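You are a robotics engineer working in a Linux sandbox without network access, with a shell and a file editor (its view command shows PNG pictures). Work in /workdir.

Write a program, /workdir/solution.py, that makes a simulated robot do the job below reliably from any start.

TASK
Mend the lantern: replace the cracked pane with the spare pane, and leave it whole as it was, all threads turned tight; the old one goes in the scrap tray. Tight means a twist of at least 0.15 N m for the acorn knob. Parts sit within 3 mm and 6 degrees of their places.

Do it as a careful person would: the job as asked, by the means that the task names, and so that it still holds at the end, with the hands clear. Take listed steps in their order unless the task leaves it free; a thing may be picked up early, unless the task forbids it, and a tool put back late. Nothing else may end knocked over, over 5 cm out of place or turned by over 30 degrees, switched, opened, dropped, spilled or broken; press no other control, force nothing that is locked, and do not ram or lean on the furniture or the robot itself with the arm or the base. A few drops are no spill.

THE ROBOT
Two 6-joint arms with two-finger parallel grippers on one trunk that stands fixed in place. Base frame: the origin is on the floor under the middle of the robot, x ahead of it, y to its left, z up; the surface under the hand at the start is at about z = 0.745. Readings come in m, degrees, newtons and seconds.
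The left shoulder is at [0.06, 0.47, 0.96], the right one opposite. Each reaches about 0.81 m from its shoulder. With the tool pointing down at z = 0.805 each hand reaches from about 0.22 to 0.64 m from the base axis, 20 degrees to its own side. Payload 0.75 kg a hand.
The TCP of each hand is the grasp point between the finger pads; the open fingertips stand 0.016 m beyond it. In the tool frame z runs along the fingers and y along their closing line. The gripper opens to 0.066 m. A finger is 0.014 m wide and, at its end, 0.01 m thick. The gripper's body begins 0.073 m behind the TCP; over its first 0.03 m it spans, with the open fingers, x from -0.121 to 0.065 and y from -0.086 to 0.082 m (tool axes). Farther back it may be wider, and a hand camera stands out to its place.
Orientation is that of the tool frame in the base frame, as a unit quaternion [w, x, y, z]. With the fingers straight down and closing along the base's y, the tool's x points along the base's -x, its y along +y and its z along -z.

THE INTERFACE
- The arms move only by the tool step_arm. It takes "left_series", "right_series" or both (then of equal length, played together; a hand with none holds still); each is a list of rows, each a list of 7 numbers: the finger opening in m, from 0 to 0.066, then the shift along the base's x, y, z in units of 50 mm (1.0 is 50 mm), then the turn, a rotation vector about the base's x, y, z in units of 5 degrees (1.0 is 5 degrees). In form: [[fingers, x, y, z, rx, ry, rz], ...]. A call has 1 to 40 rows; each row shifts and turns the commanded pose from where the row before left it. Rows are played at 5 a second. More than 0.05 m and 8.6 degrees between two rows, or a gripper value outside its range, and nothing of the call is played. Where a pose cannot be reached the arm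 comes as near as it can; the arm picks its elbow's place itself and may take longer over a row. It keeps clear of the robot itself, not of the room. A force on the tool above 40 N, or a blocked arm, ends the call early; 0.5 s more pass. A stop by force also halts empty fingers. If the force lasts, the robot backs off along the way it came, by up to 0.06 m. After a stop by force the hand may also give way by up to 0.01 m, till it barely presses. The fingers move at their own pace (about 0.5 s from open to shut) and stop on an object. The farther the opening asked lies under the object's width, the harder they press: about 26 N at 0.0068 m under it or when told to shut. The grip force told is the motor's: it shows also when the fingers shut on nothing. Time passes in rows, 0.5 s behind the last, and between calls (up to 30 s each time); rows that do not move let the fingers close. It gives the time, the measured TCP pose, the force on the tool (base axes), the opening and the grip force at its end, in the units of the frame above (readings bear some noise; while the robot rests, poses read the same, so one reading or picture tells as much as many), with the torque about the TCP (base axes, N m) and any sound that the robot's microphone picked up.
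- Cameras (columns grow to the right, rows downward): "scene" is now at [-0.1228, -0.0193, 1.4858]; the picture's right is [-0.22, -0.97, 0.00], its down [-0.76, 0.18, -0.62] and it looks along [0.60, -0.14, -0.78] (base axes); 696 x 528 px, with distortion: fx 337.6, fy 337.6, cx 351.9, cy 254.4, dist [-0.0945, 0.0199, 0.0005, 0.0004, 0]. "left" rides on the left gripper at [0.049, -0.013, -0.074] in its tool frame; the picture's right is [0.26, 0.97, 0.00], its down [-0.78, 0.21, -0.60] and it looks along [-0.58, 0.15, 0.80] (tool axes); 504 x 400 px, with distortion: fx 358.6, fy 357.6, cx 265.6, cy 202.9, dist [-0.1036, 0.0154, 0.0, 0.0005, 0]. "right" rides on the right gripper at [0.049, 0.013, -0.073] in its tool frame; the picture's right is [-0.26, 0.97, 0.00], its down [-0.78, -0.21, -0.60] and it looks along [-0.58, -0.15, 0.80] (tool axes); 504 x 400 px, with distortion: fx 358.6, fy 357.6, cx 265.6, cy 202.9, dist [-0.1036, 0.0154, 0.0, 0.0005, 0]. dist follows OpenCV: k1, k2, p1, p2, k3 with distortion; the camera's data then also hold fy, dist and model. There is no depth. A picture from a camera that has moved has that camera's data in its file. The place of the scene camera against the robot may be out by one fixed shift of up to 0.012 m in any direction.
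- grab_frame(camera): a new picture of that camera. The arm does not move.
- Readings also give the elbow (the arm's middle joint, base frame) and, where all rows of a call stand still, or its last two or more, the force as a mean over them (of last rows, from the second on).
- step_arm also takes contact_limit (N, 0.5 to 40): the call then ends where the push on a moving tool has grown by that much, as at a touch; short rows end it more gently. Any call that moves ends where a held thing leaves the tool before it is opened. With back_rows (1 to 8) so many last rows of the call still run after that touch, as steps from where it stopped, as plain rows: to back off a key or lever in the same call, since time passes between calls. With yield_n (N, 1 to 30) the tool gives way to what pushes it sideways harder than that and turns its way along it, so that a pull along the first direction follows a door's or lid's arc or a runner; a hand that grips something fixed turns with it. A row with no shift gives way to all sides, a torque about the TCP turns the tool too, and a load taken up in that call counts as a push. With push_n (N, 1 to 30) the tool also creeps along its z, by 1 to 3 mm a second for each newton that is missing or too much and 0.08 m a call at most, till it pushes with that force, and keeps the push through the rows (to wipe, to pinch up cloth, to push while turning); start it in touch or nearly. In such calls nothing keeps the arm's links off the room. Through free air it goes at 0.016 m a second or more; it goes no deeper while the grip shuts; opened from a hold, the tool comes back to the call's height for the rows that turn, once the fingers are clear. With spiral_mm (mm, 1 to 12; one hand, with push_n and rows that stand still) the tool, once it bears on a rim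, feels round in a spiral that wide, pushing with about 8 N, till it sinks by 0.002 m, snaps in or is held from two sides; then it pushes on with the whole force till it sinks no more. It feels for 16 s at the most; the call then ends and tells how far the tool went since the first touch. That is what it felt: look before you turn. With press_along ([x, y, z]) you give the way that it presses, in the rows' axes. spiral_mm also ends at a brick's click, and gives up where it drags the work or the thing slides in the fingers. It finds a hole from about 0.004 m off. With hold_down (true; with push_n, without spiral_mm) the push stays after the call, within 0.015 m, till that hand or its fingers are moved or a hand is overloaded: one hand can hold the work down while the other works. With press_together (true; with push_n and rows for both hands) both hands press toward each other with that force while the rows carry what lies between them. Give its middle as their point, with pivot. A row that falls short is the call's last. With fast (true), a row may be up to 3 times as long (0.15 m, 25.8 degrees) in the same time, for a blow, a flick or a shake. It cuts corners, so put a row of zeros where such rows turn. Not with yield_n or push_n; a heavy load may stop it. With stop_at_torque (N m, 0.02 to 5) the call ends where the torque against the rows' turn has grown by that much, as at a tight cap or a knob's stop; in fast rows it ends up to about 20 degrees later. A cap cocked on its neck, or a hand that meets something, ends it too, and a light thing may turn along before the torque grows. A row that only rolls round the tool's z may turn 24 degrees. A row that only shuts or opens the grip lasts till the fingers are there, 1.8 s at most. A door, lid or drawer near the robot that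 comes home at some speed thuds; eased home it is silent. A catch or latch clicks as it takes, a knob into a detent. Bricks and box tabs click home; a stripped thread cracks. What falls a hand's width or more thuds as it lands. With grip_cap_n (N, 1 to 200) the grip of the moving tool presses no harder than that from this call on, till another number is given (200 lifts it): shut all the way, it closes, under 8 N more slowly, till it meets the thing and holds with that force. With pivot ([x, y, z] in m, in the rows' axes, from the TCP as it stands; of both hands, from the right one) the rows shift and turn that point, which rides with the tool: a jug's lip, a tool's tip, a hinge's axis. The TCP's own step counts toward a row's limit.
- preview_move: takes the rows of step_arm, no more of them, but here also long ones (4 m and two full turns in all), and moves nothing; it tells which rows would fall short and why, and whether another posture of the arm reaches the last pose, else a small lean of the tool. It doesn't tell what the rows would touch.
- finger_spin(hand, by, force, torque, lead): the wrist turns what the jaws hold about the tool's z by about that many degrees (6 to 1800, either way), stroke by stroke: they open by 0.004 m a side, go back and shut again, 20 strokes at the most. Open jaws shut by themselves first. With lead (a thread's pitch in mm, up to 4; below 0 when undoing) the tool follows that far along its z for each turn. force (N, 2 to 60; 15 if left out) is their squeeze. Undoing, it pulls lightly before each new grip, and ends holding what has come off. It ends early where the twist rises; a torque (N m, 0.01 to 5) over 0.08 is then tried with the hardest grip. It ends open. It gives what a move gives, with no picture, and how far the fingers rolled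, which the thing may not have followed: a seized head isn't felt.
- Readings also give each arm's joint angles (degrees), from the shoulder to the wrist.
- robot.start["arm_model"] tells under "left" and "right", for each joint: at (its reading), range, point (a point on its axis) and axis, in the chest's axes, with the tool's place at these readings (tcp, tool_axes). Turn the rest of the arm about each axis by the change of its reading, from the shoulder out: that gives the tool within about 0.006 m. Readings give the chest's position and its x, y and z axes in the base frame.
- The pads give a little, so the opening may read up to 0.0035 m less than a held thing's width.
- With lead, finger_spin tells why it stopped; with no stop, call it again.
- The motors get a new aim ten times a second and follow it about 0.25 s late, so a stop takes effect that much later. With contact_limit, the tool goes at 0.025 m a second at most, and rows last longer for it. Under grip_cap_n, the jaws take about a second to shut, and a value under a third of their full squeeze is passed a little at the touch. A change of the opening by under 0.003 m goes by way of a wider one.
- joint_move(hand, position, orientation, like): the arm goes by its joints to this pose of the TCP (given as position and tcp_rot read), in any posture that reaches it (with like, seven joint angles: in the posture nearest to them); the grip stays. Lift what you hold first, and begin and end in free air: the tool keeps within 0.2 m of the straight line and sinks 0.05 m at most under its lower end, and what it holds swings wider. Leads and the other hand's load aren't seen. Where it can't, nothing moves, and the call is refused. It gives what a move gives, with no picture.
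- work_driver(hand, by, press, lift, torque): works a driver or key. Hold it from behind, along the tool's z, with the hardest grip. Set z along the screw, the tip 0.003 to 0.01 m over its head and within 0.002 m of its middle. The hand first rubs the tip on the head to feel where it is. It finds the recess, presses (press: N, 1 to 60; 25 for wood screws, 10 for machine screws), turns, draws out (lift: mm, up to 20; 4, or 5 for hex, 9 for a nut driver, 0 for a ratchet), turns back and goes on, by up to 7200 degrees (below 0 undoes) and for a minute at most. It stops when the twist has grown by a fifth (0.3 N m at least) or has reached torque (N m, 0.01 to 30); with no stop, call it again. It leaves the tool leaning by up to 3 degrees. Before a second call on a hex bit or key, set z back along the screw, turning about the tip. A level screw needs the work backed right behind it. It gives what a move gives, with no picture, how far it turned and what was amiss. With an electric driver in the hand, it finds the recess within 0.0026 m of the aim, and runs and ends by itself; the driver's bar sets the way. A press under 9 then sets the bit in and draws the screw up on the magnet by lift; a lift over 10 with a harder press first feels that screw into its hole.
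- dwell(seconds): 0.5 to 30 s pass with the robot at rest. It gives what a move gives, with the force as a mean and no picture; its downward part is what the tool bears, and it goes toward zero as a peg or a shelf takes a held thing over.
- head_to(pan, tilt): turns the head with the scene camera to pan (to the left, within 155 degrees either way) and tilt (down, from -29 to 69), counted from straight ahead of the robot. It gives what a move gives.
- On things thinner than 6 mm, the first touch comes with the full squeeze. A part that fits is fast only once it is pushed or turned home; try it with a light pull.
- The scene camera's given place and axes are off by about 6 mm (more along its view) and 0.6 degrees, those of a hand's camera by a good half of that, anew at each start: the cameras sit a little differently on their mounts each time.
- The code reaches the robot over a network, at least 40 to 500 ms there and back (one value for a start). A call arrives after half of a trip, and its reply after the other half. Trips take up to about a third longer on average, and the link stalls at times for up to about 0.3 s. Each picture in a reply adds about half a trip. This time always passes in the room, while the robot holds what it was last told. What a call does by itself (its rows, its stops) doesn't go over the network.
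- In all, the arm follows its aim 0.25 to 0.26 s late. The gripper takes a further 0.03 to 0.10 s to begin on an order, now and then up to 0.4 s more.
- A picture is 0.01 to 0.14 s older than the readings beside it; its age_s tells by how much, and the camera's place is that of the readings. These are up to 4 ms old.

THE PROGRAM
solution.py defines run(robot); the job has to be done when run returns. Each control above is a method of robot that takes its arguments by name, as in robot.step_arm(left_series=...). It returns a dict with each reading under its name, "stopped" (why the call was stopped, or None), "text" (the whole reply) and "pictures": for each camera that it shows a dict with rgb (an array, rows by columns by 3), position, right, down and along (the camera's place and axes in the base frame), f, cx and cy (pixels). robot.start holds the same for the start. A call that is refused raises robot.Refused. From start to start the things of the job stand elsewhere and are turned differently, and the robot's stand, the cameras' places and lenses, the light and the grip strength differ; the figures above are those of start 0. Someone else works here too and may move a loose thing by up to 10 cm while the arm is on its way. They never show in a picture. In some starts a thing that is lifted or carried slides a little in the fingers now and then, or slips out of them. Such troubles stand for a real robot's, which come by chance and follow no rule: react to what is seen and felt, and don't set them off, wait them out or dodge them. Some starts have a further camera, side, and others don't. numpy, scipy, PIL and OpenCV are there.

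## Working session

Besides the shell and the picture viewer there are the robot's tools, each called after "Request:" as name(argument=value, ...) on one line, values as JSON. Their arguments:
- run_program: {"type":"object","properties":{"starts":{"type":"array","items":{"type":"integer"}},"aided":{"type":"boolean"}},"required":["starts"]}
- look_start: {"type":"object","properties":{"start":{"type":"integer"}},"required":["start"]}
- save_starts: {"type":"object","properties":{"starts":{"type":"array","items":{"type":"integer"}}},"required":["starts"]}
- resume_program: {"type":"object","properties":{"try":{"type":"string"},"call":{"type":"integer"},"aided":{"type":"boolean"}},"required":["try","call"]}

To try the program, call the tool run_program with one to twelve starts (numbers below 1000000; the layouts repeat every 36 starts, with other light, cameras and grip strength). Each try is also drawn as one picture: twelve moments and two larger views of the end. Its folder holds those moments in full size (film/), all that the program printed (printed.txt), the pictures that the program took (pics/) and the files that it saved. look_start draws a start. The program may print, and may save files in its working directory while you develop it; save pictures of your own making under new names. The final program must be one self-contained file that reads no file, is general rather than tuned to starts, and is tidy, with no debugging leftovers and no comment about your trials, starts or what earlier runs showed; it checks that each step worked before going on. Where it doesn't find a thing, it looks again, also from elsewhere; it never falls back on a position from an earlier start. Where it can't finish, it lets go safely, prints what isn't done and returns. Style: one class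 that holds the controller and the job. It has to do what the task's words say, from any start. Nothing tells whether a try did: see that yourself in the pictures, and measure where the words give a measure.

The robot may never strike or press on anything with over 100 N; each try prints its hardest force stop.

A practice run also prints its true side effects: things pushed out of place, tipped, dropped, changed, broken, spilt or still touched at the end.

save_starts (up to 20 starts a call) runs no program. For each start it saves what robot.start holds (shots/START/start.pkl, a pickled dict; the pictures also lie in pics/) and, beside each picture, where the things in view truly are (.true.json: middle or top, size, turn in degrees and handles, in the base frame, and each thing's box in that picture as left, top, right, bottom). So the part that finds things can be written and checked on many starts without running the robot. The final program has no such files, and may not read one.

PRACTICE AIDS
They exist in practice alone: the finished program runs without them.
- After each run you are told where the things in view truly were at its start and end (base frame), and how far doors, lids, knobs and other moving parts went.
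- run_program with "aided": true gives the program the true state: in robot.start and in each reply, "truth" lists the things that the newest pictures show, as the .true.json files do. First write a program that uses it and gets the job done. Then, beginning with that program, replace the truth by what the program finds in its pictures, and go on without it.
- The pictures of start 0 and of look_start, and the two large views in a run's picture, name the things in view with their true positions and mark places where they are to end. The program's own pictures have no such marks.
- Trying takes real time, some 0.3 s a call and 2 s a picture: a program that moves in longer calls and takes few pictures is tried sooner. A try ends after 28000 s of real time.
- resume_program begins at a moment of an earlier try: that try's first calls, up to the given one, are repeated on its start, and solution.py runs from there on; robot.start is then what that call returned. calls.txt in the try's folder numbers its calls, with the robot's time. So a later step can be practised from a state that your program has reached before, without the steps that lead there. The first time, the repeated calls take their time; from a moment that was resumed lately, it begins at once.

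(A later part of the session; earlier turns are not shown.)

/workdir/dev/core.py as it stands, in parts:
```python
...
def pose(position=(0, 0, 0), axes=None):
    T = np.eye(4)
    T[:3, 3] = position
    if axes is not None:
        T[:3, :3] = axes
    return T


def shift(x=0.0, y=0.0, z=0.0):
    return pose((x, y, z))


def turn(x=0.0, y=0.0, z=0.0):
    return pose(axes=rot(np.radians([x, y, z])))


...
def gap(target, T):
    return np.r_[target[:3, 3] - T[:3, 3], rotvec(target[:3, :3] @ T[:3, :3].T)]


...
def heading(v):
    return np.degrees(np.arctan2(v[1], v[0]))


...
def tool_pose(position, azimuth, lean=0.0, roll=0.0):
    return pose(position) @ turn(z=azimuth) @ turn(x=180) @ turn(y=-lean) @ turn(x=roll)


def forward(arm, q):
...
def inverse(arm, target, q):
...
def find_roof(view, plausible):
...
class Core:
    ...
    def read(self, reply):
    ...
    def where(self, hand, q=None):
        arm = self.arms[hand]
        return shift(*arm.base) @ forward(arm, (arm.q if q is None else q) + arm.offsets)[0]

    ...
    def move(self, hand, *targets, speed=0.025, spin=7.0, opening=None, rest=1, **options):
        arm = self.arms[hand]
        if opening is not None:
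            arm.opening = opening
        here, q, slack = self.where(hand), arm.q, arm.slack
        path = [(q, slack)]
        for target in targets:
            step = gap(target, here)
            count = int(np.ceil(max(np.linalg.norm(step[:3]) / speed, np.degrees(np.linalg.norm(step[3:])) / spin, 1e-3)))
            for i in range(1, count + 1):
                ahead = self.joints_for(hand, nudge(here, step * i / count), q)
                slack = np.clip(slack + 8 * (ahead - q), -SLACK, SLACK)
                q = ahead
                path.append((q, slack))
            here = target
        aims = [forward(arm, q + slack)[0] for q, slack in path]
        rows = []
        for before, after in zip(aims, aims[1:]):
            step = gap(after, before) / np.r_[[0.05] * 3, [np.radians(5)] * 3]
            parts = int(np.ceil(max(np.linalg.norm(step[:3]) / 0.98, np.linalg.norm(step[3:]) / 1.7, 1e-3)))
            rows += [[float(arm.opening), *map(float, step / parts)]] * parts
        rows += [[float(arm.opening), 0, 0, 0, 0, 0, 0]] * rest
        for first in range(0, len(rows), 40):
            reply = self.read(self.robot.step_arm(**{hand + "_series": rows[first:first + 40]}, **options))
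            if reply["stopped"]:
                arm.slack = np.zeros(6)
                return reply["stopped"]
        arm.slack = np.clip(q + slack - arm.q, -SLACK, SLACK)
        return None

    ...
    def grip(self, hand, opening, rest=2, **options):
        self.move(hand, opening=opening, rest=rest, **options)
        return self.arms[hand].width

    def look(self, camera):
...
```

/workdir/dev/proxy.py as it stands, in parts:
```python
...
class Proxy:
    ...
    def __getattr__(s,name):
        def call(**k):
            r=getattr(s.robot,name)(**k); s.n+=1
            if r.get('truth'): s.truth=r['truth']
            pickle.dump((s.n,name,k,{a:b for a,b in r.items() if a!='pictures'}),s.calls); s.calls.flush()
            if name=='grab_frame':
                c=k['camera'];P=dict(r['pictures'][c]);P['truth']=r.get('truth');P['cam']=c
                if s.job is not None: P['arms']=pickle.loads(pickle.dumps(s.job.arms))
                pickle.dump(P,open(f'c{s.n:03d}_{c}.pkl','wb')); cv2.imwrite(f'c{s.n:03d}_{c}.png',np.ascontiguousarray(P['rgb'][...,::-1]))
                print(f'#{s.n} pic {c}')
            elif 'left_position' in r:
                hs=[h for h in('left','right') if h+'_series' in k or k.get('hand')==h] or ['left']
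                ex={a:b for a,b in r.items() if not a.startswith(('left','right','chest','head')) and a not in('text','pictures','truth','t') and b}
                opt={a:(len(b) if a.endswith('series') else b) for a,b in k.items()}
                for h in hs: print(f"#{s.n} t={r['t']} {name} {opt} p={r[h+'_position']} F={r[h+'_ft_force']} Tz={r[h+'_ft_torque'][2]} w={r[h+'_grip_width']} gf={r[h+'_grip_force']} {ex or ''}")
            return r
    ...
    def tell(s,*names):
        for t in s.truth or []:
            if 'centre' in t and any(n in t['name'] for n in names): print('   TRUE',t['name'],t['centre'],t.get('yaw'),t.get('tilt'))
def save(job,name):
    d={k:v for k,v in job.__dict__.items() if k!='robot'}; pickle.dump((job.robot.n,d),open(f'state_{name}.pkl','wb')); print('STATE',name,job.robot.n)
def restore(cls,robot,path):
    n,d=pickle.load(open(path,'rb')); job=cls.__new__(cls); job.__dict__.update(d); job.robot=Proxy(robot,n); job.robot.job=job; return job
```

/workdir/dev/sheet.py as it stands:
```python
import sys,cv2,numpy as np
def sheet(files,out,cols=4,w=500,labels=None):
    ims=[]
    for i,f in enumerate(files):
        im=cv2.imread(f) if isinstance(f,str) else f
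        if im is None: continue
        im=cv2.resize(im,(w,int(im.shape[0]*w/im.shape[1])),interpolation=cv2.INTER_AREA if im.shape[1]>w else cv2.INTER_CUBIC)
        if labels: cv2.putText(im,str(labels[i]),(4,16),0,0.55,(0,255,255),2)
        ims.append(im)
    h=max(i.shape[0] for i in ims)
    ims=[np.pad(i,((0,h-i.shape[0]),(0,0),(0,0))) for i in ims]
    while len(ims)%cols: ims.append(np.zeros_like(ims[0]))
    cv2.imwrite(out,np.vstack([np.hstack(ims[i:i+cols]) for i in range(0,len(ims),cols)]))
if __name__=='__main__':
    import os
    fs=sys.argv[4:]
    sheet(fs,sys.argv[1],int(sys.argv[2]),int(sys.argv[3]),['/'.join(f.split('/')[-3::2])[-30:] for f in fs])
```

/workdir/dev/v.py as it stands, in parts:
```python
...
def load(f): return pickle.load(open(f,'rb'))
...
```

```bash
cd /workdir; grep -v "^right_\|^left_\|^chest" runs/009_start1/trace.txt | cut -c1-330 | tail -52; cd runs/009_start1; ls c0*.png; python3 ../../dev/sheet.py ../../dev/a.png 3 600 $(ls c0*.png | tail -10 | head -6)
```

```text
#20 t=27.4 step_arm {'left_series': 2} p=[0.4121, 0.044, 0.9684] F=[9.9, -12.4, 1.7] Tz=-0.03 w=0.0658 gf=0.1 
   err [ 0.6 -0.6 -1.1] [ 0.04  0.04 -0.21]
#21 pic left
[-0.0003 -0.     -0.0003 -0.0005 -0.0004  0.0001]
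#22 t=29.1 step_arm {'left_series': 3} p=[0.4115, 0.0444, 0.9355] F=[8.2, -10.9, 1.2] Tz=0.0 w=0.0658 gf=0.0 
   err [ 1.3 -1.2 -1.2] [-0.06 -0.15 -0.32]
#23 t=30.2 step_arm {'left_series': 2} p=[0.4115, 0.0444, 0.9334] F=[-5.0, 6.2, -2.2] Tz=0.01 w=0.0658 gf=0.1 
   err [ 1.3 -1.3  0.9] [-0.03 -0.05  0.21]
#24 t=31.2 step_arm {'left_series': 2} p=[0.4137, 0.0438, 0.9397] F=[-7.6, 8.7, -1.4] Tz=-0.02 w=0.0658 gf=0.0 
   err [-0.9 -0.6 -5.4] [ 0.09  0.53 -0.18]
#25 t=32.3 step_arm {'left_series': 2} p=[0.4137, 0.0424, 0.9351] F=[0.9, -1.7, 3.1] Tz=0.01 w=0.0658 gf=0.1 
   err [-0.9  0.8 -0.8] [0.39 0.4  0.31]
#26 t=33.4 step_arm {'left_series': 2} p=[0.412, 0.0427, 0.9335] F=[-6.4, 8.9, -2.0] Tz=-0.02 w=0.0658 gf=0.0 
   err [0.8 0.5 0.9] [-0.   -0.3   0.03]
#27 t=34.5 step_arm {'left_series': 2} p=[0.4149, 0.0427, 0.9337] F=[5.7, -5.5, 1.1] Tz=-0.01 w=0.0658 gf=0.1 
   err [-2.1  0.4  0.6] [ 0.09  0.53 -0.31]
#28 pic left
#29 pic side
STATE knob 29
#30 t=38.9 step_arm {'left_series': 2, 'grip_cap_n': 10} p=[0.4139, 0.0417, 0.9362] F=[1.2, -2.3, -0.1] Tz=0.02 w=0.0255 gf=7.6 
0.0255
#31 pic left
#32 pic side
#33 t=90.6 finger_spin {'hand': 'left', 'by': -360, 'force': 20, 'lead': -1.5} p=[0.4104, 0.0434, 0.918] F=[-1.0, 0.0, -0.3] Tz=-0.02 w=0.0285 gf=18.1 {'stopped': 'the arm has no room for the strokes', 'fingers rolled': -163.0, 'strokes': 6}
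fingers rolled: -163.0
strokes: 6
stopped: the arm has no room for the strokes
#34 pic side
#35 pic left
   TRUE lantern frame [0.41, 0.036, 0.838] -84.0 0
   TRUE toadstool roof [0.411, 0.037, 0.887] -80.0 0
   TRUE acorn knob [0.41, 0.036, 0.929] 72.0 0
#36 t=132.9 finger_spin {'hand': 'left', 'by': -360, 'force': 20, 'lead': -1.5} p=[0.4109, 0.0439, 0.9498] F=[-1.8, 4.5, -1.6] Tz=0.0 w=0.0656 gf=0.1 {'stopped': 'the force on the tool changed by as much as was asked; the commanded pose is now the measured one', 'fingers rolled': -1.0, 'strokes': 1}
 0.02, 0.02]
stopped: the force on the tool changed by as much as was asked; the commanded pose is now the measured one
fingers rolled: -1.0
strokes: 1
#37 pic side
#38 pic left
   TRUE lantern frame [0.41, 0.036, 0.838] -84.0 0
   TRUE toadstool roof [0.411, 0.037, 0.887] -80.0 0
   TRUE acorn knob [0.41, 0.036, 0.929] 72.0 0
#39 t=167.7 finger_spin {'hand': 'left', 'by': -360, 'force': 20, 'lead': -1.5} p=[0.4086, 0.0461, 0.9244] F=[3.2, -4.4, 2.7] Tz=-0.07 w=0.0285 gf=18.7 {'stopped': 'the arm has no room for the strokes', 'fingers rolled': -3.0, 'strokes': 3}
.007]
fingers rolled: -3.0
strokes: 3
stopped: the arm has no room for the strokes
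#40 pic side
#41 pic left
   TRUE lantern frame [0.41, 0.037, 0.838] -84.0 0
   TRUE toadstool roof [0.411, 0.037, 0.887] -80.0 0
   TRUE acorn knob [0.41, 0.037, 0.929] 71.0 0
c001_scene.png
c004_left.png
c006_left.png
c008_left.png
c010_left.png
c012_left.png
c014_left.png
c021_left.png
c028_left.png
c029_side.png
c031_left.png
c032_side.png
c034_side.png
c035_left.png
c037_side.png
c038_left.png
c040_side.png
c041_left.png
```

View /workdir/dev/a.png

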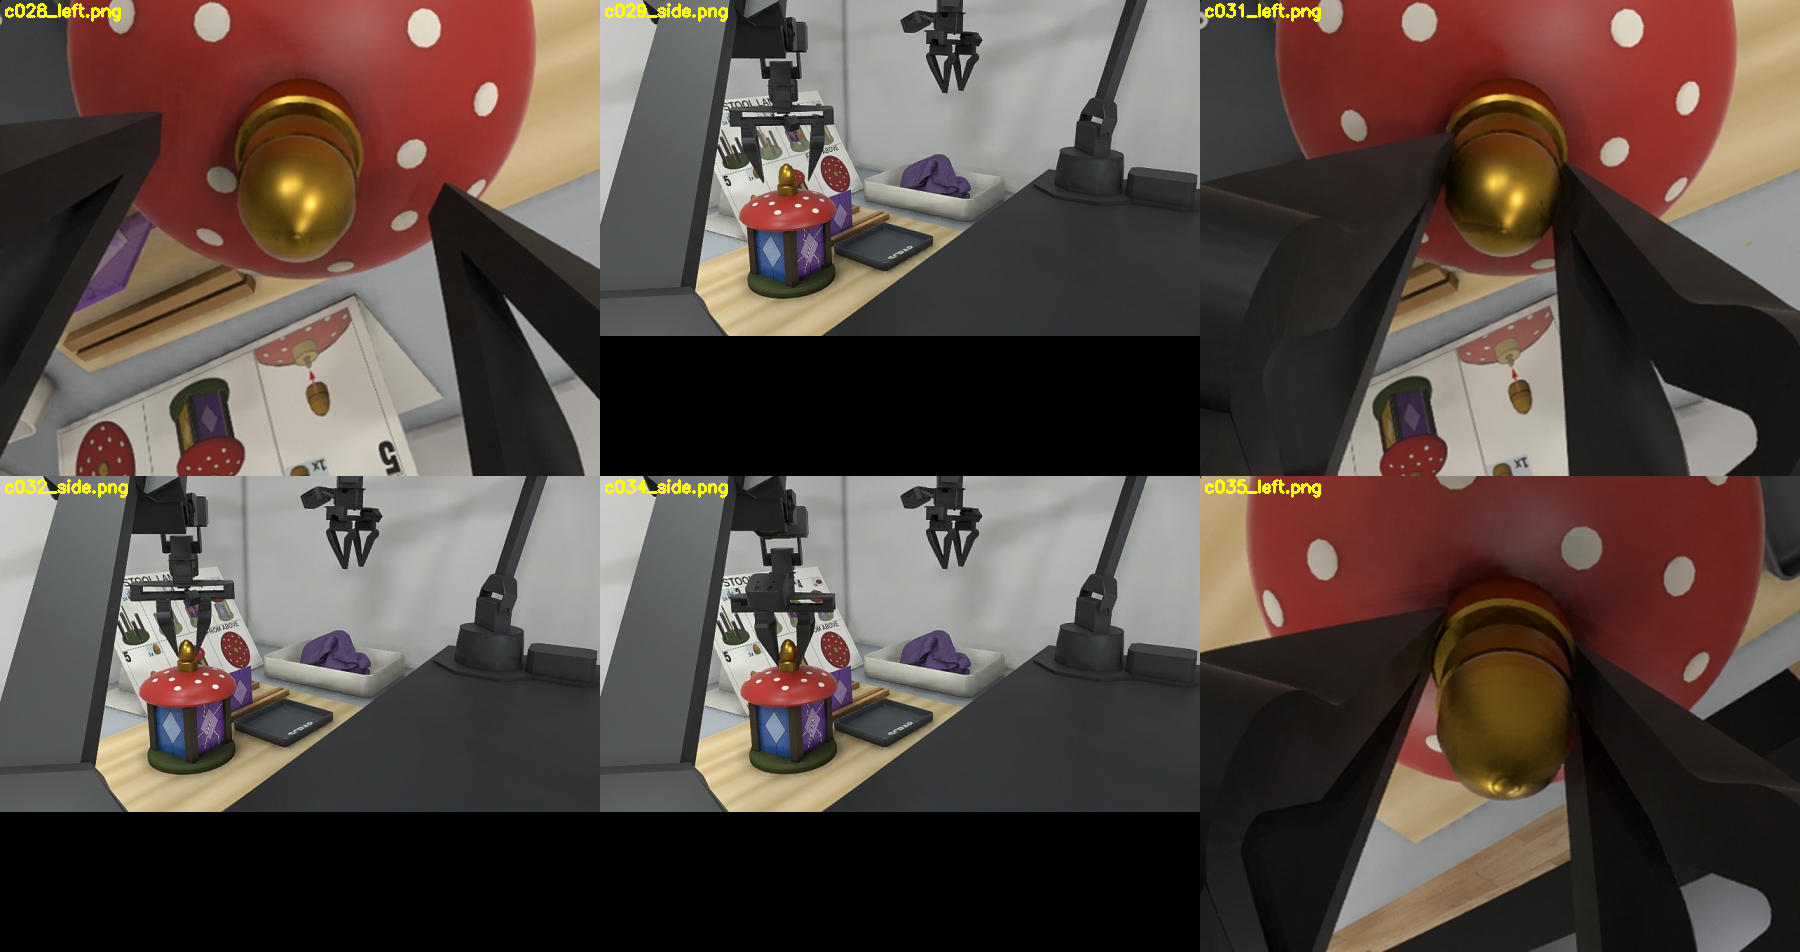

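```bash
cd /workdir; cat > solution.py <<'E'
import sys; sys.path.insert(0,'/workdir/dev')
from core import *
from proxy import *
def run(robot):
    r=Proxy(robot); j=Core(r); r.job=j; rs=np.random.RandomState(0); log=[]
    j.move('right',tool_pose([0.3,-0.35,1.05],180))
    h='left';a=j.arms[h]; cmd=j.where(h); cmd[:3,:3]=np.diag([-1.,1,-1]); qc=inverse(a,cmd,a.q)
    def send(qs,tag,rest=1):
        nonlocal cmd,qc
        rows=[]
        for q in qs:
            T=forward(a,q)[0]; st=gap(T,cmd)/np.r_[[0.05]*3,[np.radians(5)]*3]
            n=int(np.ceil(max(np.linalg.norm(st[:3])/0.6,np.linalg.norm(st[3:])/1.6,1e-3)))
            rows+=[[0.066,*map(float,st/n)]]*n; cmd=T; qc=q
        rep=j.read(r.step_arm(left_series=rows+[[0.066,0,0,0,0,0,0]]*rest))
        log.append((tag,qc.copy(),a.q.copy(),np.r_[rep.get('left_mean force',rep['left_ft_force']),rep['left_ft_torque']]))
    D=np.radians([0.8,2.5,1.6,1.2,1.4,1.0])
    for k,(p,az) in enumerate([([0.42,0.06,0.99],135),([0.38,0.12,1.0],90),([0.33,0.28,0.86],135)]):
        q0=inverse(a,tool_pose(p,az),qc); send([q0],(k,'go'))
        for mode,sg in enumerate([[1,1,1,1,1,1],[-1,-1,-1,-1,-1,-1],[1,1,-1,1,1,1]]):
            for i in range(6):
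                q=q0+np.radians(rs.uniform(-.3,.3,6))*(i>1)
                b=q-D*sg
                send([b,b,q] if mode<2 else [b,b,b+(q-b)/3,b+(q-b)*2/3,q],(k,mode),rest=2)
        for i in range(6):
            q=q0+np.radians(rs.uniform(-.3,.3,6))*(i>1)
            send([q+D*f for f in(0.6,-0.5,0.42,-0.35,0.28,-0.22,0.16,-0.1,0)],(k,'dither'),rest=2)
    pickle.dump((a,log),open('id.pkl','wb'))
E
```

```text
(no output)
```

Request:
run_program(starts=[1])

```text
start 1: the program ran to its end; ended at 176 s after 76 calls; force stops 0; side effects: none; picture: runs/010_start1/film.png
truly, at the start (base frame, m): lantern frame middle [0.412, 0.039, 0.838], turned -89.0 degrees; spare pane middle [0.451, -0.131, 0.8], turned -92.0 degrees; blue pane middle [0.411, 0.078, 0.814], turned -179.0 degrees; toadstool roof middle [0.412, 0.039, 0.887], turned -89.0 degrees; acorn knob middle [0.412, 0.039, 0.928], turned -89.0 degrees; cracked pane middle [0.373, 0.038, 0.814], turned -89.0 degrees; scrap tray top [0.347, -0.134, 0.758], turned -95.0 degrees; scrap tray middle [0.347, -0.134, 0.763], turned -95.0 degrees; lantern project board middle [0.418, -0.015, 0.756], turned -92.0 degrees
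truly, at the end (base frame, m): lantern frame middle [0.412, 0.039, 0.838], turned -89.0 degrees; spare pane middle [0.451, -0.131, 0.8], turned -92.0 degrees; blue pane middle [0.411, 0.078, 0.814], turned -179.0 degrees; toadstool roof middle [0.412, 0.039, 0.887], turned -89.0 degrees; acorn knob middle [0.412, 0.039, 0.928], turned -89.0 degrees; cracked pane middle [0.373, 0.038, 0.814], turned -89.0 degrees; scrap tray top [0.347, -0.134, 0.758], turned -95.0 degrees; folded green t-shirt middle [0.407, 0.455, 0.776], turned -89.0 degrees; folded green t-shirt middle [0.417, 0.459, 0.755], turned -91.0 degrees; purple t-shirt middle [0.431, -0.488, 0.783]; lantern project board middle [0.418, -0.015, 0.756], turned -92.0 degrees; laundry tray middle [0.427, -0.48, 0.772], turned -90.0 degrees; scrap tray middle [0.347, -0.134, 0.763], turned -95.0 degrees
```

```bash
cd /workdir/dev; cat > id1.py <<'E'
from core import *
import pickle,glob
np.set_printoptions(precision=2,suppress=True,linewidth=200)
a,log=pickle.load(open(sorted(glob.glob('../runs/*/id.pkl'))[-1],'rb'))
tags=list(dict.fromkeys(l[0] for l in log))
for t in tags:
    L=[l for l in log if l[0]==t]
    if len(L)<2: continue
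    e=np.degrees([l[2]-l[1] for l in L]); p=np.array([gap(forward(a,l[2])[0],forward(a,l[1])[0])[:3]*1e3 for l in L])
    tau=np.array([forward(a,l[2])[1].T@l[3] for l in L])
    print(t,'e',e.mean(0),'sd',e.std(0),'pos',p.mean(0),p.std(0),'tau',tau.mean(0))
    if t[0]==0: print('     ',e[:2].ravel())
E
python3 id1.py
```

```text
(0, 0) e [-0.09  0.43 -0.44  0.05  0.77 -0.29] sd [0.08 0.41 0.92 0.07 0.54 0.08] pos [-0.36  1.5  -1.8 ] [0.76 0.73 1.94] tau [-0.02 -0.41 -0.08 -0.05  0.15  0.01]
      [ 0.02  1.27 -2.05 -0.01  1.81 -0.26 -0.21  0.58 -1.03  0.15  1.02 -0.47]
(0, 1) e [-0.04  2.02 -0.52  0.26  1.37 -0.15] sd [0.18 0.24 0.44 0.06 0.28 0.23] pos [ -2.12   1.64 -16.44] [1.29 1.09 0.78] tau [ 0.03  1.05 -0.08  0.06 -0.77  0.01]
      [ 0.16  2.29 -1.02  0.19  1.69  0.01 -0.06  1.6   0.24  0.29  0.82 -0.19]
(0, 2) e [-0.24  0.24 -0.18  0.02  0.7  -0.45] sd [0.1  0.25 0.54 0.09 0.33 0.15] pos [ 0.43  2.89 -1.35] [0.78 0.54 1.1 ] tau [-0.04  0.73  1.53 -0.05  1.35 -0.01]
      [-0.33  0.53 -0.76  0.09  1.21 -0.49 -0.1   0.42 -0.74 -0.06  0.98 -0.14]
(0, 'dither') e [-0.2   0.97 -0.82  0.33  1.16 -0.28] sd [0.06 0.24 0.77 0.11 0.42 0.12] pos [-0.4   1.66 -5.02] [0.36 0.69 3.07] tau [-0.    0.01 -0.3   0.03 -0.39 -0.01]
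      [-0.2   0.9  -1.08  0.2   1.36 -0.34 -0.28  1.19 -0.45  0.45  0.95 -0.38]
(1, 0) e [-0.3   0.12 -1.06  0.11  1.19 -0.55] sd [0.14 0.18 0.32 0.1  0.24 0.18] pos [1.42 1.6  4.54] [1.02 0.52 0.23] tau [-0.07 -0.82 -0.58 -0.08 -0.17 -0.02]
(1, 1) e [-0.32  1.64 -0.3   0.52  1.56 -0.44] sd [0.12 0.29 0.46 0.06 0.27 0.16] pos [ -1.62   3.05 -11.89] [1.06 0.99 0.41] tau [-0.01  1.3   0.36  0.07 -0.3   0.01]
(1, 2) e [-0.34  0.16 -0.35  0.05  1.22 -0.66] sd [0.06 0.22 0.29 0.1  0.19 0.06] pos [0.03 3.92 0.49] [0.66 0.58 0.53] tau [-0.08  0.56  1.96 -0.1   1.27 -0.01]
(1, 'dither') e [-0.33  0.91 -0.53  0.38  1.12 -0.62] sd [0.07 0.11 0.22 0.08 0.22 0.13] pos [ 0.08  1.93 -4.77] [0.54 0.78 1.41] tau [ 0.03  0.   -0.77  0.04 -0.59 -0.  ]
(2, 0) e [-0.47 -0.9  -0.01  0.2   0.78 -1.02] sd [0.22 0.26 0.24 0.12 0.2  0.23] pos [0.31 2.41 5.21] [1.07 1.15 1.28] tau [ 0.01 -0.59 -0.55 -0.06 -0.2  -0.04]
(2, 1) e [-0.58  0.13  0.71  0.56  0.98 -1.18] sd [0.12 0.32 0.37 0.15 0.16 0.17] pos [-5.95  6.29 -3.51] [1.31 1.05 1.05] tau [ 0.05  0.97  0.5   0.06 -0.02  0.02]
(2, 2) e [-0.45 -0.96  0.6   0.22  0.72 -1.01] sd [0.13 0.12 0.14 0.12 0.17 0.07] pos [-2.93  4.45  3.05] [0.43 0.67 0.27] tau [-0.05  0.32  1.59 -0.11  0.72 -0.03]
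(2, 'dither') e [-0.38 -0.35  0.13  0.47  0.95 -1.05] sd [0.07 0.13 0.05 0.1  0.13 0.06] pos [-2.43  2.77  1.5 ] [0.6  0.56 0.64] tau [-0.02  0.06 -0.22  0.01 -0.03  0.01]
```

```bash
cd /workdir; cat > solution.py <<'E'
import sys; sys.path.insert(0,'/workdir/dev')
from core import *
from proxy import *
def run(robot):
    r=Proxy(robot); j=Core(r); r.job=j; out=open('out.txt','w')
    j.move('right',tool_pose([0.3,-0.35,1.05],180))
    h='left';a=j.arms[h]
    j.move(h,tool_pose([0.38,0.12,0.99],135),rest=5)
    def rep(tag,rows,n,**k):
        P=[]
        for i in range(n):
            rr=rows(i) if callable(rows) else rows
            x=j.read(r.step_arm(left_series=[[0.066,*[float(v)/50 for v in w],0,0,0] for w in rr],**k)); P.append(x['left_position'])
        P=np.array(P)*1e3; P-=P[0]; print(tag,file=out); print(P.T.round(1),file=out)
    Z=[0,0,0]
    rep('zero',[Z],10)
    rep('tiny',lambda i:[[0.02*(-1)**i,0,0]],16)
    rep('0.3',lambda i:[[0,0,0.3],[0,0,-0.3],Z],16)
    rep('x ramp .3',[[0.3,0,0],Z],24)
    rep('updown 25',[[0,0,25],Z,[0,0,-25],Z,Z],16)
    rep('updown 25 many rows',[[0,0,2.5]]*10+[[0,0,-2.5]]*10+[Z,Z],16)
    rep('updown 25 contact',[[0,0,25],Z,[0,0,-25],Z,Z],10,contact_limit=39)
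    rep('z ramp',[[0,0,-2],Z],16)
E
```

```text
(no output)
```

Request:
run_program(starts=[1])

```text
start 1: the program ran to its end; ended at 232 s after 126 calls; force stops 0; side effects: none; picture: runs/011_start1/film.png
truly, at the start (base frame, m): lantern frame middle [0.412, 0.039, 0.838], turned -89.0 degrees; spare pane middle [0.451, -0.131, 0.8], turned -92.0 degrees; blue pane middle [0.411, 0.078, 0.814], turned -179.0 degrees; toadstool roof middle [0.412, 0.039, 0.887], turned -89.0 degrees; acorn knob middle [0.412, 0.039, 0.928], turned -89.0 degrees; cracked pane middle [0.373, 0.038, 0.814], turned -89.0 degrees; scrap tray top [0.347, -0.134, 0.758], turned -95.0 degrees; scrap tray middle [0.347, -0.134, 0.763], turned -95.0 degrees; lantern project board middle [0.418, -0.015, 0.756], turned -92.0 degrees
truly, at the end (base frame, m): lantern frame middle [0.412, 0.039, 0.838], turned -89.0 degrees; spare pane middle [0.451, -0.131, 0.8], turned -92.0 degrees; blue pane middle [0.411, 0.078, 0.814], turned -179.0 degrees; toadstool roof middle [0.412, 0.039, 0.887], turned -89.0 degrees; acorn knob middle [0.412, 0.039, 0.928], turned -89.0 degrees; cracked pane middle [0.373, 0.038, 0.814], turned -89.0 degrees; scrap tray top [0.347, -0.134, 0.758], turned -95.0 degrees; lantern project board middle [0.418, -0.015, 0.756], turned -92.0 degrees; scrap tray middle [0.347, -0.134, 0.763], turned -95.0 degrees; purple t-shirt middle [0.431, -0.488, 0.783]; laundry tray middle [0.427, -0.48, 0.772], turned -90.0 degrees; folded green t-shirt middle [0.407, 0.455, 0.776], turned -89.0 degrees; folded green t-shirt middle [0.417, 0.459, 0.755], turned -91.0 degrees
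```

```bash
cd /workdir; cat runs/011*/out.txt | tr -s ' '
```

```text
zero
[[ 0. 0.1 0.1 0.2 0.3 0.3 0.2 0.2 0.3 0.3]
 [ 0. -0.1 -0.2 -0.2 -0.3 -0.4 -0.4 -0.4 -0.5 -0.5]
 [ 0. 0. 0. 0. 0. 0. 0. 0. 0. 0. ]]
tiny
[[ 0. 0.1 0.1 0.1 0.2 0.2 0.2 0.2 0.3 0.3 0.3 0.3 0.3 0.3 0.4 0.4]
 [ 0. 0. -0.1 -0.1 -0.2 -0.2 -0.2 -0.3 -0.3 -0.3 -0.7 -0.7 -0.7 -0.7 -0.8 -0.8]
 [ 0. 0. 0. 0. 0. -0.1 -0.1 -0.1 -0.1 -0.2 -0.3 -0.3 -0.3 -0.4 -0.4 -0.4]]
0.3
[[ 0. -0.1 -0.1 -1.3 -1.3 -1.3 -1.3 -1.3 -1.4 -1.4 -1.4 -1.4 -1.4 -1.4 -1.5 -1.6]
 [ 0. 0. 0.1 1.1 1.1 1.1 1.1 1.1 1.1 1.1 1.2 1.2 1.2 1.1 1.2 1.2]
 [ 0. -0.1 -0.2 -2. -2. -1.9 -1.9 -1.8 -1.8 -1.8 -1.8 -1.8 -1.8 -1.7 -1.9 -2. ]]
x ramp .3
[[ 0. 0. 0.1 0.2 0.3 0.6 0.7 1.1 1.2 1.9 2. 2.3 2.6 2.7 3.1 3.2 3.1 3.1 3.2 4. 4.2 4.3 4.4 5.6]
 [ 0. -0.1 -0.2 -0.2 -0.3 -0.4 -0.4 0.2 0.1 0.2 0.1 0.5 0.2 0.3 0.5 0.5 0.3 0.2 0.2 -0.3 -0.2 -0.2 -0.2 0.8]
 [ 0. 0. 0.2 0.3 0.5 0.6 0.7 1.1 1.2 1.1 1.2 2. 2.5 2.7 2.8 2.8 2.8 2.8 2.8 3.6 3.6 3.6 3.6 3.6]]
updown 25
[[ 0. 0.1 0.7 0.7 1.4 0.2 1.7 2.6 2.5 1.5 0.6 2.2 1.2 0.7 0.9 1.5]
 [ 0. -0.2 -0.9 -1. -1.8 -0.3 0.8 0.1 -1.6 -3.9 -3. -3.8 -2.1 -1.3 -2.2 -2.7]
 [ 0. -0.2 1.9 1.1 2.6 -0.2 0.1 0.9 4. -1.2 -2. 1.2 -2.9 -3.2 -1.2 0. ]]
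updown 25 many rows
[[ 0. -0.2 -0.2 0.1 0.2 0.6 -0.3 0. -0.4 0.2 -0.1 -0.3 -0.5 0.2 -0.6 -0.8]
 [ 0. 0.2 1.3 0.9 0.8 0.1 0.4 0.1 0.7 -0.1 0.3 0.7 0.9 0.3 1.1 1.4]
 [ 0. -1.8 -2.9 -0.8 -0.8 1.3 -1.5 -1.5 -2.5 0.6 -0.6 -0.7 -1.6 0.1 -2.3 -3.1]]
updown 25 contact
[[ 0. 1. 0.4 0.8 0.6 0. 0.4 1.3 1.7 2.3]
 [ 0. -1.2 -0.7 -0.9 -0.8 -0.1 -0.2 -0.4 0.5 1.4]
 [ 0. 4.1 2.8 5.1 3.7 1. 2. 2.9 3. 1.6]]
z ramp
[[ 0. -0.2 -0.5 -0.9 -1.2 -1.1 -1.7 -1.6 -1.5 -1.6 -1.3 -1. -1.4 -1.7 -2.1 -1.9]
 [ 0. 0.3 0. -0.3 -0.7 -0.7 -0.2 -0.6 -0.3 -0.6 -0.8 -1. -1.4 -1.5 -1.1 -1.5]
 [ 0. -1.8 -2.6 -4.1 -5.8 -7. -10.2 -11.6 -13.2 -14.4 -16. -17.5 -19. -21.5 -23.1 -25.3]]
```

```bash
cd /workdir; sed -i 's/slack + 8 \* (ahead - q)/slack + 1.0 * (ahead - q)/' dev/core.py; cat > solution.py <<'E'
import sys; sys.path.insert(0,'/workdir/dev')
from core import *
from proxy import *
def run(robot):
    j=restore(Core,robot,'/workdir/runs/009_start1/state_knob.pkl'); r=j.robot; h='left'; a=j.arms[h]
    def roll(deg,**k):
        T=j.where(h); n=int(np.ceil(abs(deg)/90)); return j.move(h,*[T@turn(z=deg*i/n) for i in range(1,n+1)],spin=8,**k)
    def see():
        v=j.look(h); T=find_roof(v,lambda T:T[2,2]>0.9); r.tell('frame','roof','knob')
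        if T is not None: T=v.pose@T; print('   seen',T[:3,3],heading(T[:,0]),'tool',j.where(h)[:3,3])
    roll(120)
    for i in range(9):
        j.grip(h,0.0,grip_cap_n=20)
        if i==0:
            for k in range(6): roll(-5)
            see(); roll(-210)
        else: roll(-240)
        see()
        if i==8: break
        j.grip(h,0.042); roll(240)
    save(j,'undone')
    for k in range(6):
        j.move(h,shift(z=0.005)@j.where(h)); see()
    j.look('side')
E
```

```text
(no output)
```

Request:
resume_program(try="runs/009_start1", call=29, aided=true)

```text
start 1: the program ran to its end; ended at 153 s after 64 calls; force stops 0; side effects: none; picture: runs/012_start1/film.png
truly, at the start (base frame, m): lantern frame middle [0.412, 0.039, 0.838], turned -89.0 degrees; spare pane middle [0.451, -0.131, 0.8], turned -92.0 degrees; blue pane middle [0.411, 0.078, 0.814], turned -179.0 degrees; toadstool roof middle [0.412, 0.039, 0.887], turned -89.0 degrees; acorn knob middle [0.412, 0.039, 0.928], turned -89.0 degrees; cracked pane middle [0.373, 0.038, 0.814], turned -89.0 degrees; scrap tray top [0.347, -0.134, 0.758], turned -95.0 degrees; scrap tray middle [0.347, -0.134, 0.763], turned -95.0 degrees; lantern project board middle [0.418, -0.015, 0.756], turned -92.0 degrees
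truly, at the end (base frame, m): lantern frame middle [0.373, 0.061, 0.838], turned 10.0 degrees; spare pane middle [0.451, -0.131, 0.8], turned -92.0 degrees; yellow pane middle [0.411, 0.068, 0.814], turned 100.0 degrees; green pane middle [0.367, 0.1, 0.814], turned -170.0 degrees; blue pane middle [0.335, 0.054, 0.814], turned -80.0 degrees; toadstool roof middle [0.372, 0.062, 0.887], turned -11.0 degrees; acorn knob middle [0.373, 0.061, 0.93], turned 11.0 degrees; scrap tray top [0.347, -0.134, 0.758], turned -95.0 degrees; lantern project board middle [0.418, -0.015, 0.756], turned -92.0 degrees; scrap tray middle [0.347, -0.134, 0.763], turned -95.0 degrees; purple t-shirt middle [0.431, -0.488, 0.783]; laundry tray middle [0.427, -0.48, 0.772], turned -90.0 degrees; folded green t-shirt middle [0.417, 0.459, 0.755], turned -91.0 degrees
```

```bash
cd /workdir; d=$(ls -d runs/* | tail -1); echo $d; cat $d/trace.txt | grep -v "pic\|roof\|'left_series': 2[,}].*gf=0" | sed "s/step_arm {'left_series'://; s/   TRUE//" | cut -c1-150
```

```text
runs/012_start1
#30 t=38.9  17} p=[0.4147, 0.0435, 0.9442] F=[-7.7, 8.8, -1.9] Tz=0.01 w=0.0658 gf=0.1 
#31 t=41.4  2, 'grip_cap_n': 20} p=[0.4151, 0.0436, 0.942] F=[-3.6, 3.7, -0.8] Tz=-0.01 w=0.0242 gf=17.9 
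#32 t=42.5  2} p=[0.4152, 0.044, 0.9417] F=[7.6, -7.7, 8.0] Tz=0.03 w=0.0235 gf=16.5 
#33 t=44.1  2} p=[0.4155, 0.0444, 0.9417] F=[-2.5, 3.3, -0.3] Tz=-0.12 w=0.0232 gf=18.0 
#34 t=45.1  2} p=[0.4154, 0.0447, 0.9416] F=[8.0, -8.6, 6.3] Tz=-0.1 w=0.0232 gf=17.5 
#35 t=46.2  2} p=[0.4153, 0.0447, 0.9417] F=[-4.2, 4.7, -0.2] Tz=-0.08 w=0.0232 gf=18.0 
#36 t=47.3  2} p=[0.415, 0.0449, 0.9416] F=[-8.0, 10.2, 1.1] Tz=-0.03 w=0.0232 gf=18.5 
#37 t=48.3  2} p=[0.4153, 0.0444, 0.942] F=[-9.1, 9.6, 0.2] Tz=0.0 w=0.0232 gf=18.2 
 lantern frame [0.412, 0.038, 0.839] -89.0 0
 acorn knob [0.412, 0.038, 0.929] -67.0 0
   seen [0.4198 0.0435 0.7539] -88.42937239832015 tool [0.4236 0.0453 0.9384]
#39 t=55.1  28} p=[0.4148, 0.0418, 0.9421] F=[7.0, -9.0, 7.6] Tz=-0.07 w=0.0232 gf=18.4 
 lantern frame [0.414, 0.04, 0.838] -90.0 0
 acorn knob [0.414, 0.04, 0.929] 143.0 0
#42 t=63.8  31} p=[0.4154, 0.0441, 0.9291] F=[5.5, -7.0, -1.5] Tz=0.03 w=0.0423 gf=0.0 
#43 t=65.7  2, 'grip_cap_n': 20} p=[0.4154, 0.0444, 0.9306] F=[9.7, -10.6, 1.2] Tz=0.0 w=0.025 gf=17.2 
#44 t=72.7  31} p=[0.415, 0.0439, 0.9365] F=[-4.3, 3.5, -6.2] Tz=-0.01 w=0.0237 gf=18.7 
 lantern frame [0.41, 0.044, 0.843] 1.0 4
 acorn knob [0.414, 0.039, 0.934] 10.0 4
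#47 t=76.2  31} p=[0.4058, 0.0384, 0.9426] F=[-2.9, 0.0, 2.2] Tz=0.1 w=0.042 gf=1.6 
#48 t=78.5  2, 'grip_cap_n': 20} p=[0.4071, 0.0396, 0.9417] F=[-2.6, 0.5, 1.2] Tz=0.07 w=0.0 gf=19.9 
#49 t=81.5  31} p=[0.4076, 0.0398, 0.9343] F=[4.4, -6.7, 2.0] Tz=-0.02 w=0.0 gf=20.7 
 lantern frame [0.405, 0.051, 0.842] 2.0 3
 acorn knob [0.404, 0.056, 0.933] 50.0 3
   seen [0.414  0.054  0.7574] 3.396960074637349 tool [0.4156 0.0402 0.9299]
#52 t=88.7  31} p=[0.4094, 0.0472, 0.933] F=[0.9, -1.3, -0.7] Tz=0.02 w=0.0415 gf=0.0 
#53 t=90.5  2, 'grip_cap_n': 20} p=[0.4127, 0.0503, 0.933] F=[-1.5, 2.5, -3.1] Tz=0.0 w=0.0239 gf=17.7 
#54 t=93.0  31} p=[0.4077, 0.0485, 0.9339] F=[-1.3, 3.4, -3.8] Tz=-0.05 w=0.0242 gf=19.6 
 lantern frame [0.402, 0.043, 0.84] 11.0 2
 acorn knob [0.404, 0.041, 0.932] 153.0 2
#57 t=98.2  31} p=[0.4063, 0.0522, 0.935] F=[-1.6, 2.0, 0.7] Tz=0.01 w=0.0426 gf=0.2 
#58 t=99.9  2, 'grip_cap_n': 20} p=[0.4032, 0.0492, 0.9326] F=[2.7, -5.2, 4.8] Tz=-0.01 w=0.0247 gf=17.4 
#59 t=102.6  33} p=[0.4022, 0.0515, 0.9327] F=[-2.5, -0.3, 0.4] Tz=-0.01 w=0.0247 gf=20.7 
 lantern frame [0.4, 0.047, 0.838] 12.0 0
 acorn knob [0.4, 0.047, 0.93] -147.0 0
#62 t=106.4  31} p=[0.4035, 0.0547, 0.9324] F=[-1.9, 2.6, 0.0] Tz=0.05 w=0.0414 gf=0.0 
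#63 t=108.1  2, 'grip_cap_n': 20} p=[0.401, 0.0529, 0.9335] F=[-0.6, -0.8, 3.0] Tz=-0.02 w=0.0237 gf=18.3 
#64 t=113.1  31} p=[0.4011, 0.0546, 0.9334] F=[-2.6, 0.3, 2.6] Tz=0.03 w=0.024 gf=16.6 
 lantern frame [0.4, 0.049, 0.839] 12.0 0
 acorn knob [0.399, 0.05, 0.931] 12.0 0
#67 t=118.6  31} p=[0.3998, 0.0588, 0.9226] F=[-1.5, 1.1, -0.6] Tz=0.11 w=0.0428 gf=1.5 
#68 t=120.3  2, 'grip_cap_n': 20} p=[0.4072, 0.0649, 0.9239] F=[2.8, 1.0, 2.3] Tz=-0.02 w=0.0225 gf=17.2 
#69 t=121.2  32} p=[0.4134, 0.0712, 0.9195] F=[2.1, -1.4, -1.4] Tz=-0.02 w=0.0003 gf=0.1 {'stopped': 'stopped in row 1 (left hand): the held thing lef
 lantern frame [0.388, 0.064, 0.838] 21.0 0
 acorn knob [0.388, 0.064, 0.93] 21.0 0
#72 t=125.5  31} p=[0.4079, 0.0675, 0.9188] F=[3.9, -4.1, 2.3] Tz=0.04 w=0.0423 gf=0.6 
#74 t=133.2  31} p=[0.4139, 0.0751, 0.9206] F=[6.1, -3.1, 6.6] Tz=0.03 w=0.0001 gf=24.6 
 lantern frame [0.386, 0.068, 0.838] 19.0 0
 acorn knob [0.386, 0.068, 0.93] 20.0 0
#77 t=138.7  33} p=[0.4076, 0.0731, 0.9228] F=[-0.8, 0.6, 0.2] Tz=-0.01 w=0.0419 gf=0.0 
#79 t=143.9  32} p=[0.4059, 0.0752, 0.9241] F=[-2.3, 2.7, 0.7] Tz=0.0 w=0.0 gf=0.1 
 lantern frame [0.373, 0.061, 0.838] 10.0 0
 acorn knob [0.373, 0.061, 0.93] 10.0 0
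STATE undone 80
 lantern frame [0.373, 0.061, 0.838] 10.0 0
 acorn knob [0.373, 0.061, 0.93] 10.0 0
 lantern frame [0.373, 0.061, 0.838] 10.0 0
 acorn knob [0.373, 0.061, 0.93] 11.0 0
 lantern frame [0.373, 0.061, 0.838] 10.0 0
 acorn knob [0.373, 0.061, 0.93] 11.0 0
 lantern frame [0.373, 0.061, 0.838] 10.0 0
 acorn knob [0.373, 0.061, 0.93] 11.0 0
 lantern frame [0.373, 0.061, 0.838] 10.0 0
 acorn knob [0.373, 0.061, 0.93] 11.0 0
 lantern frame [0.373, 0.061, 0.838] 10.0 0
 acorn knob [0.373, 0.061, 0.93] 11.0 0
```

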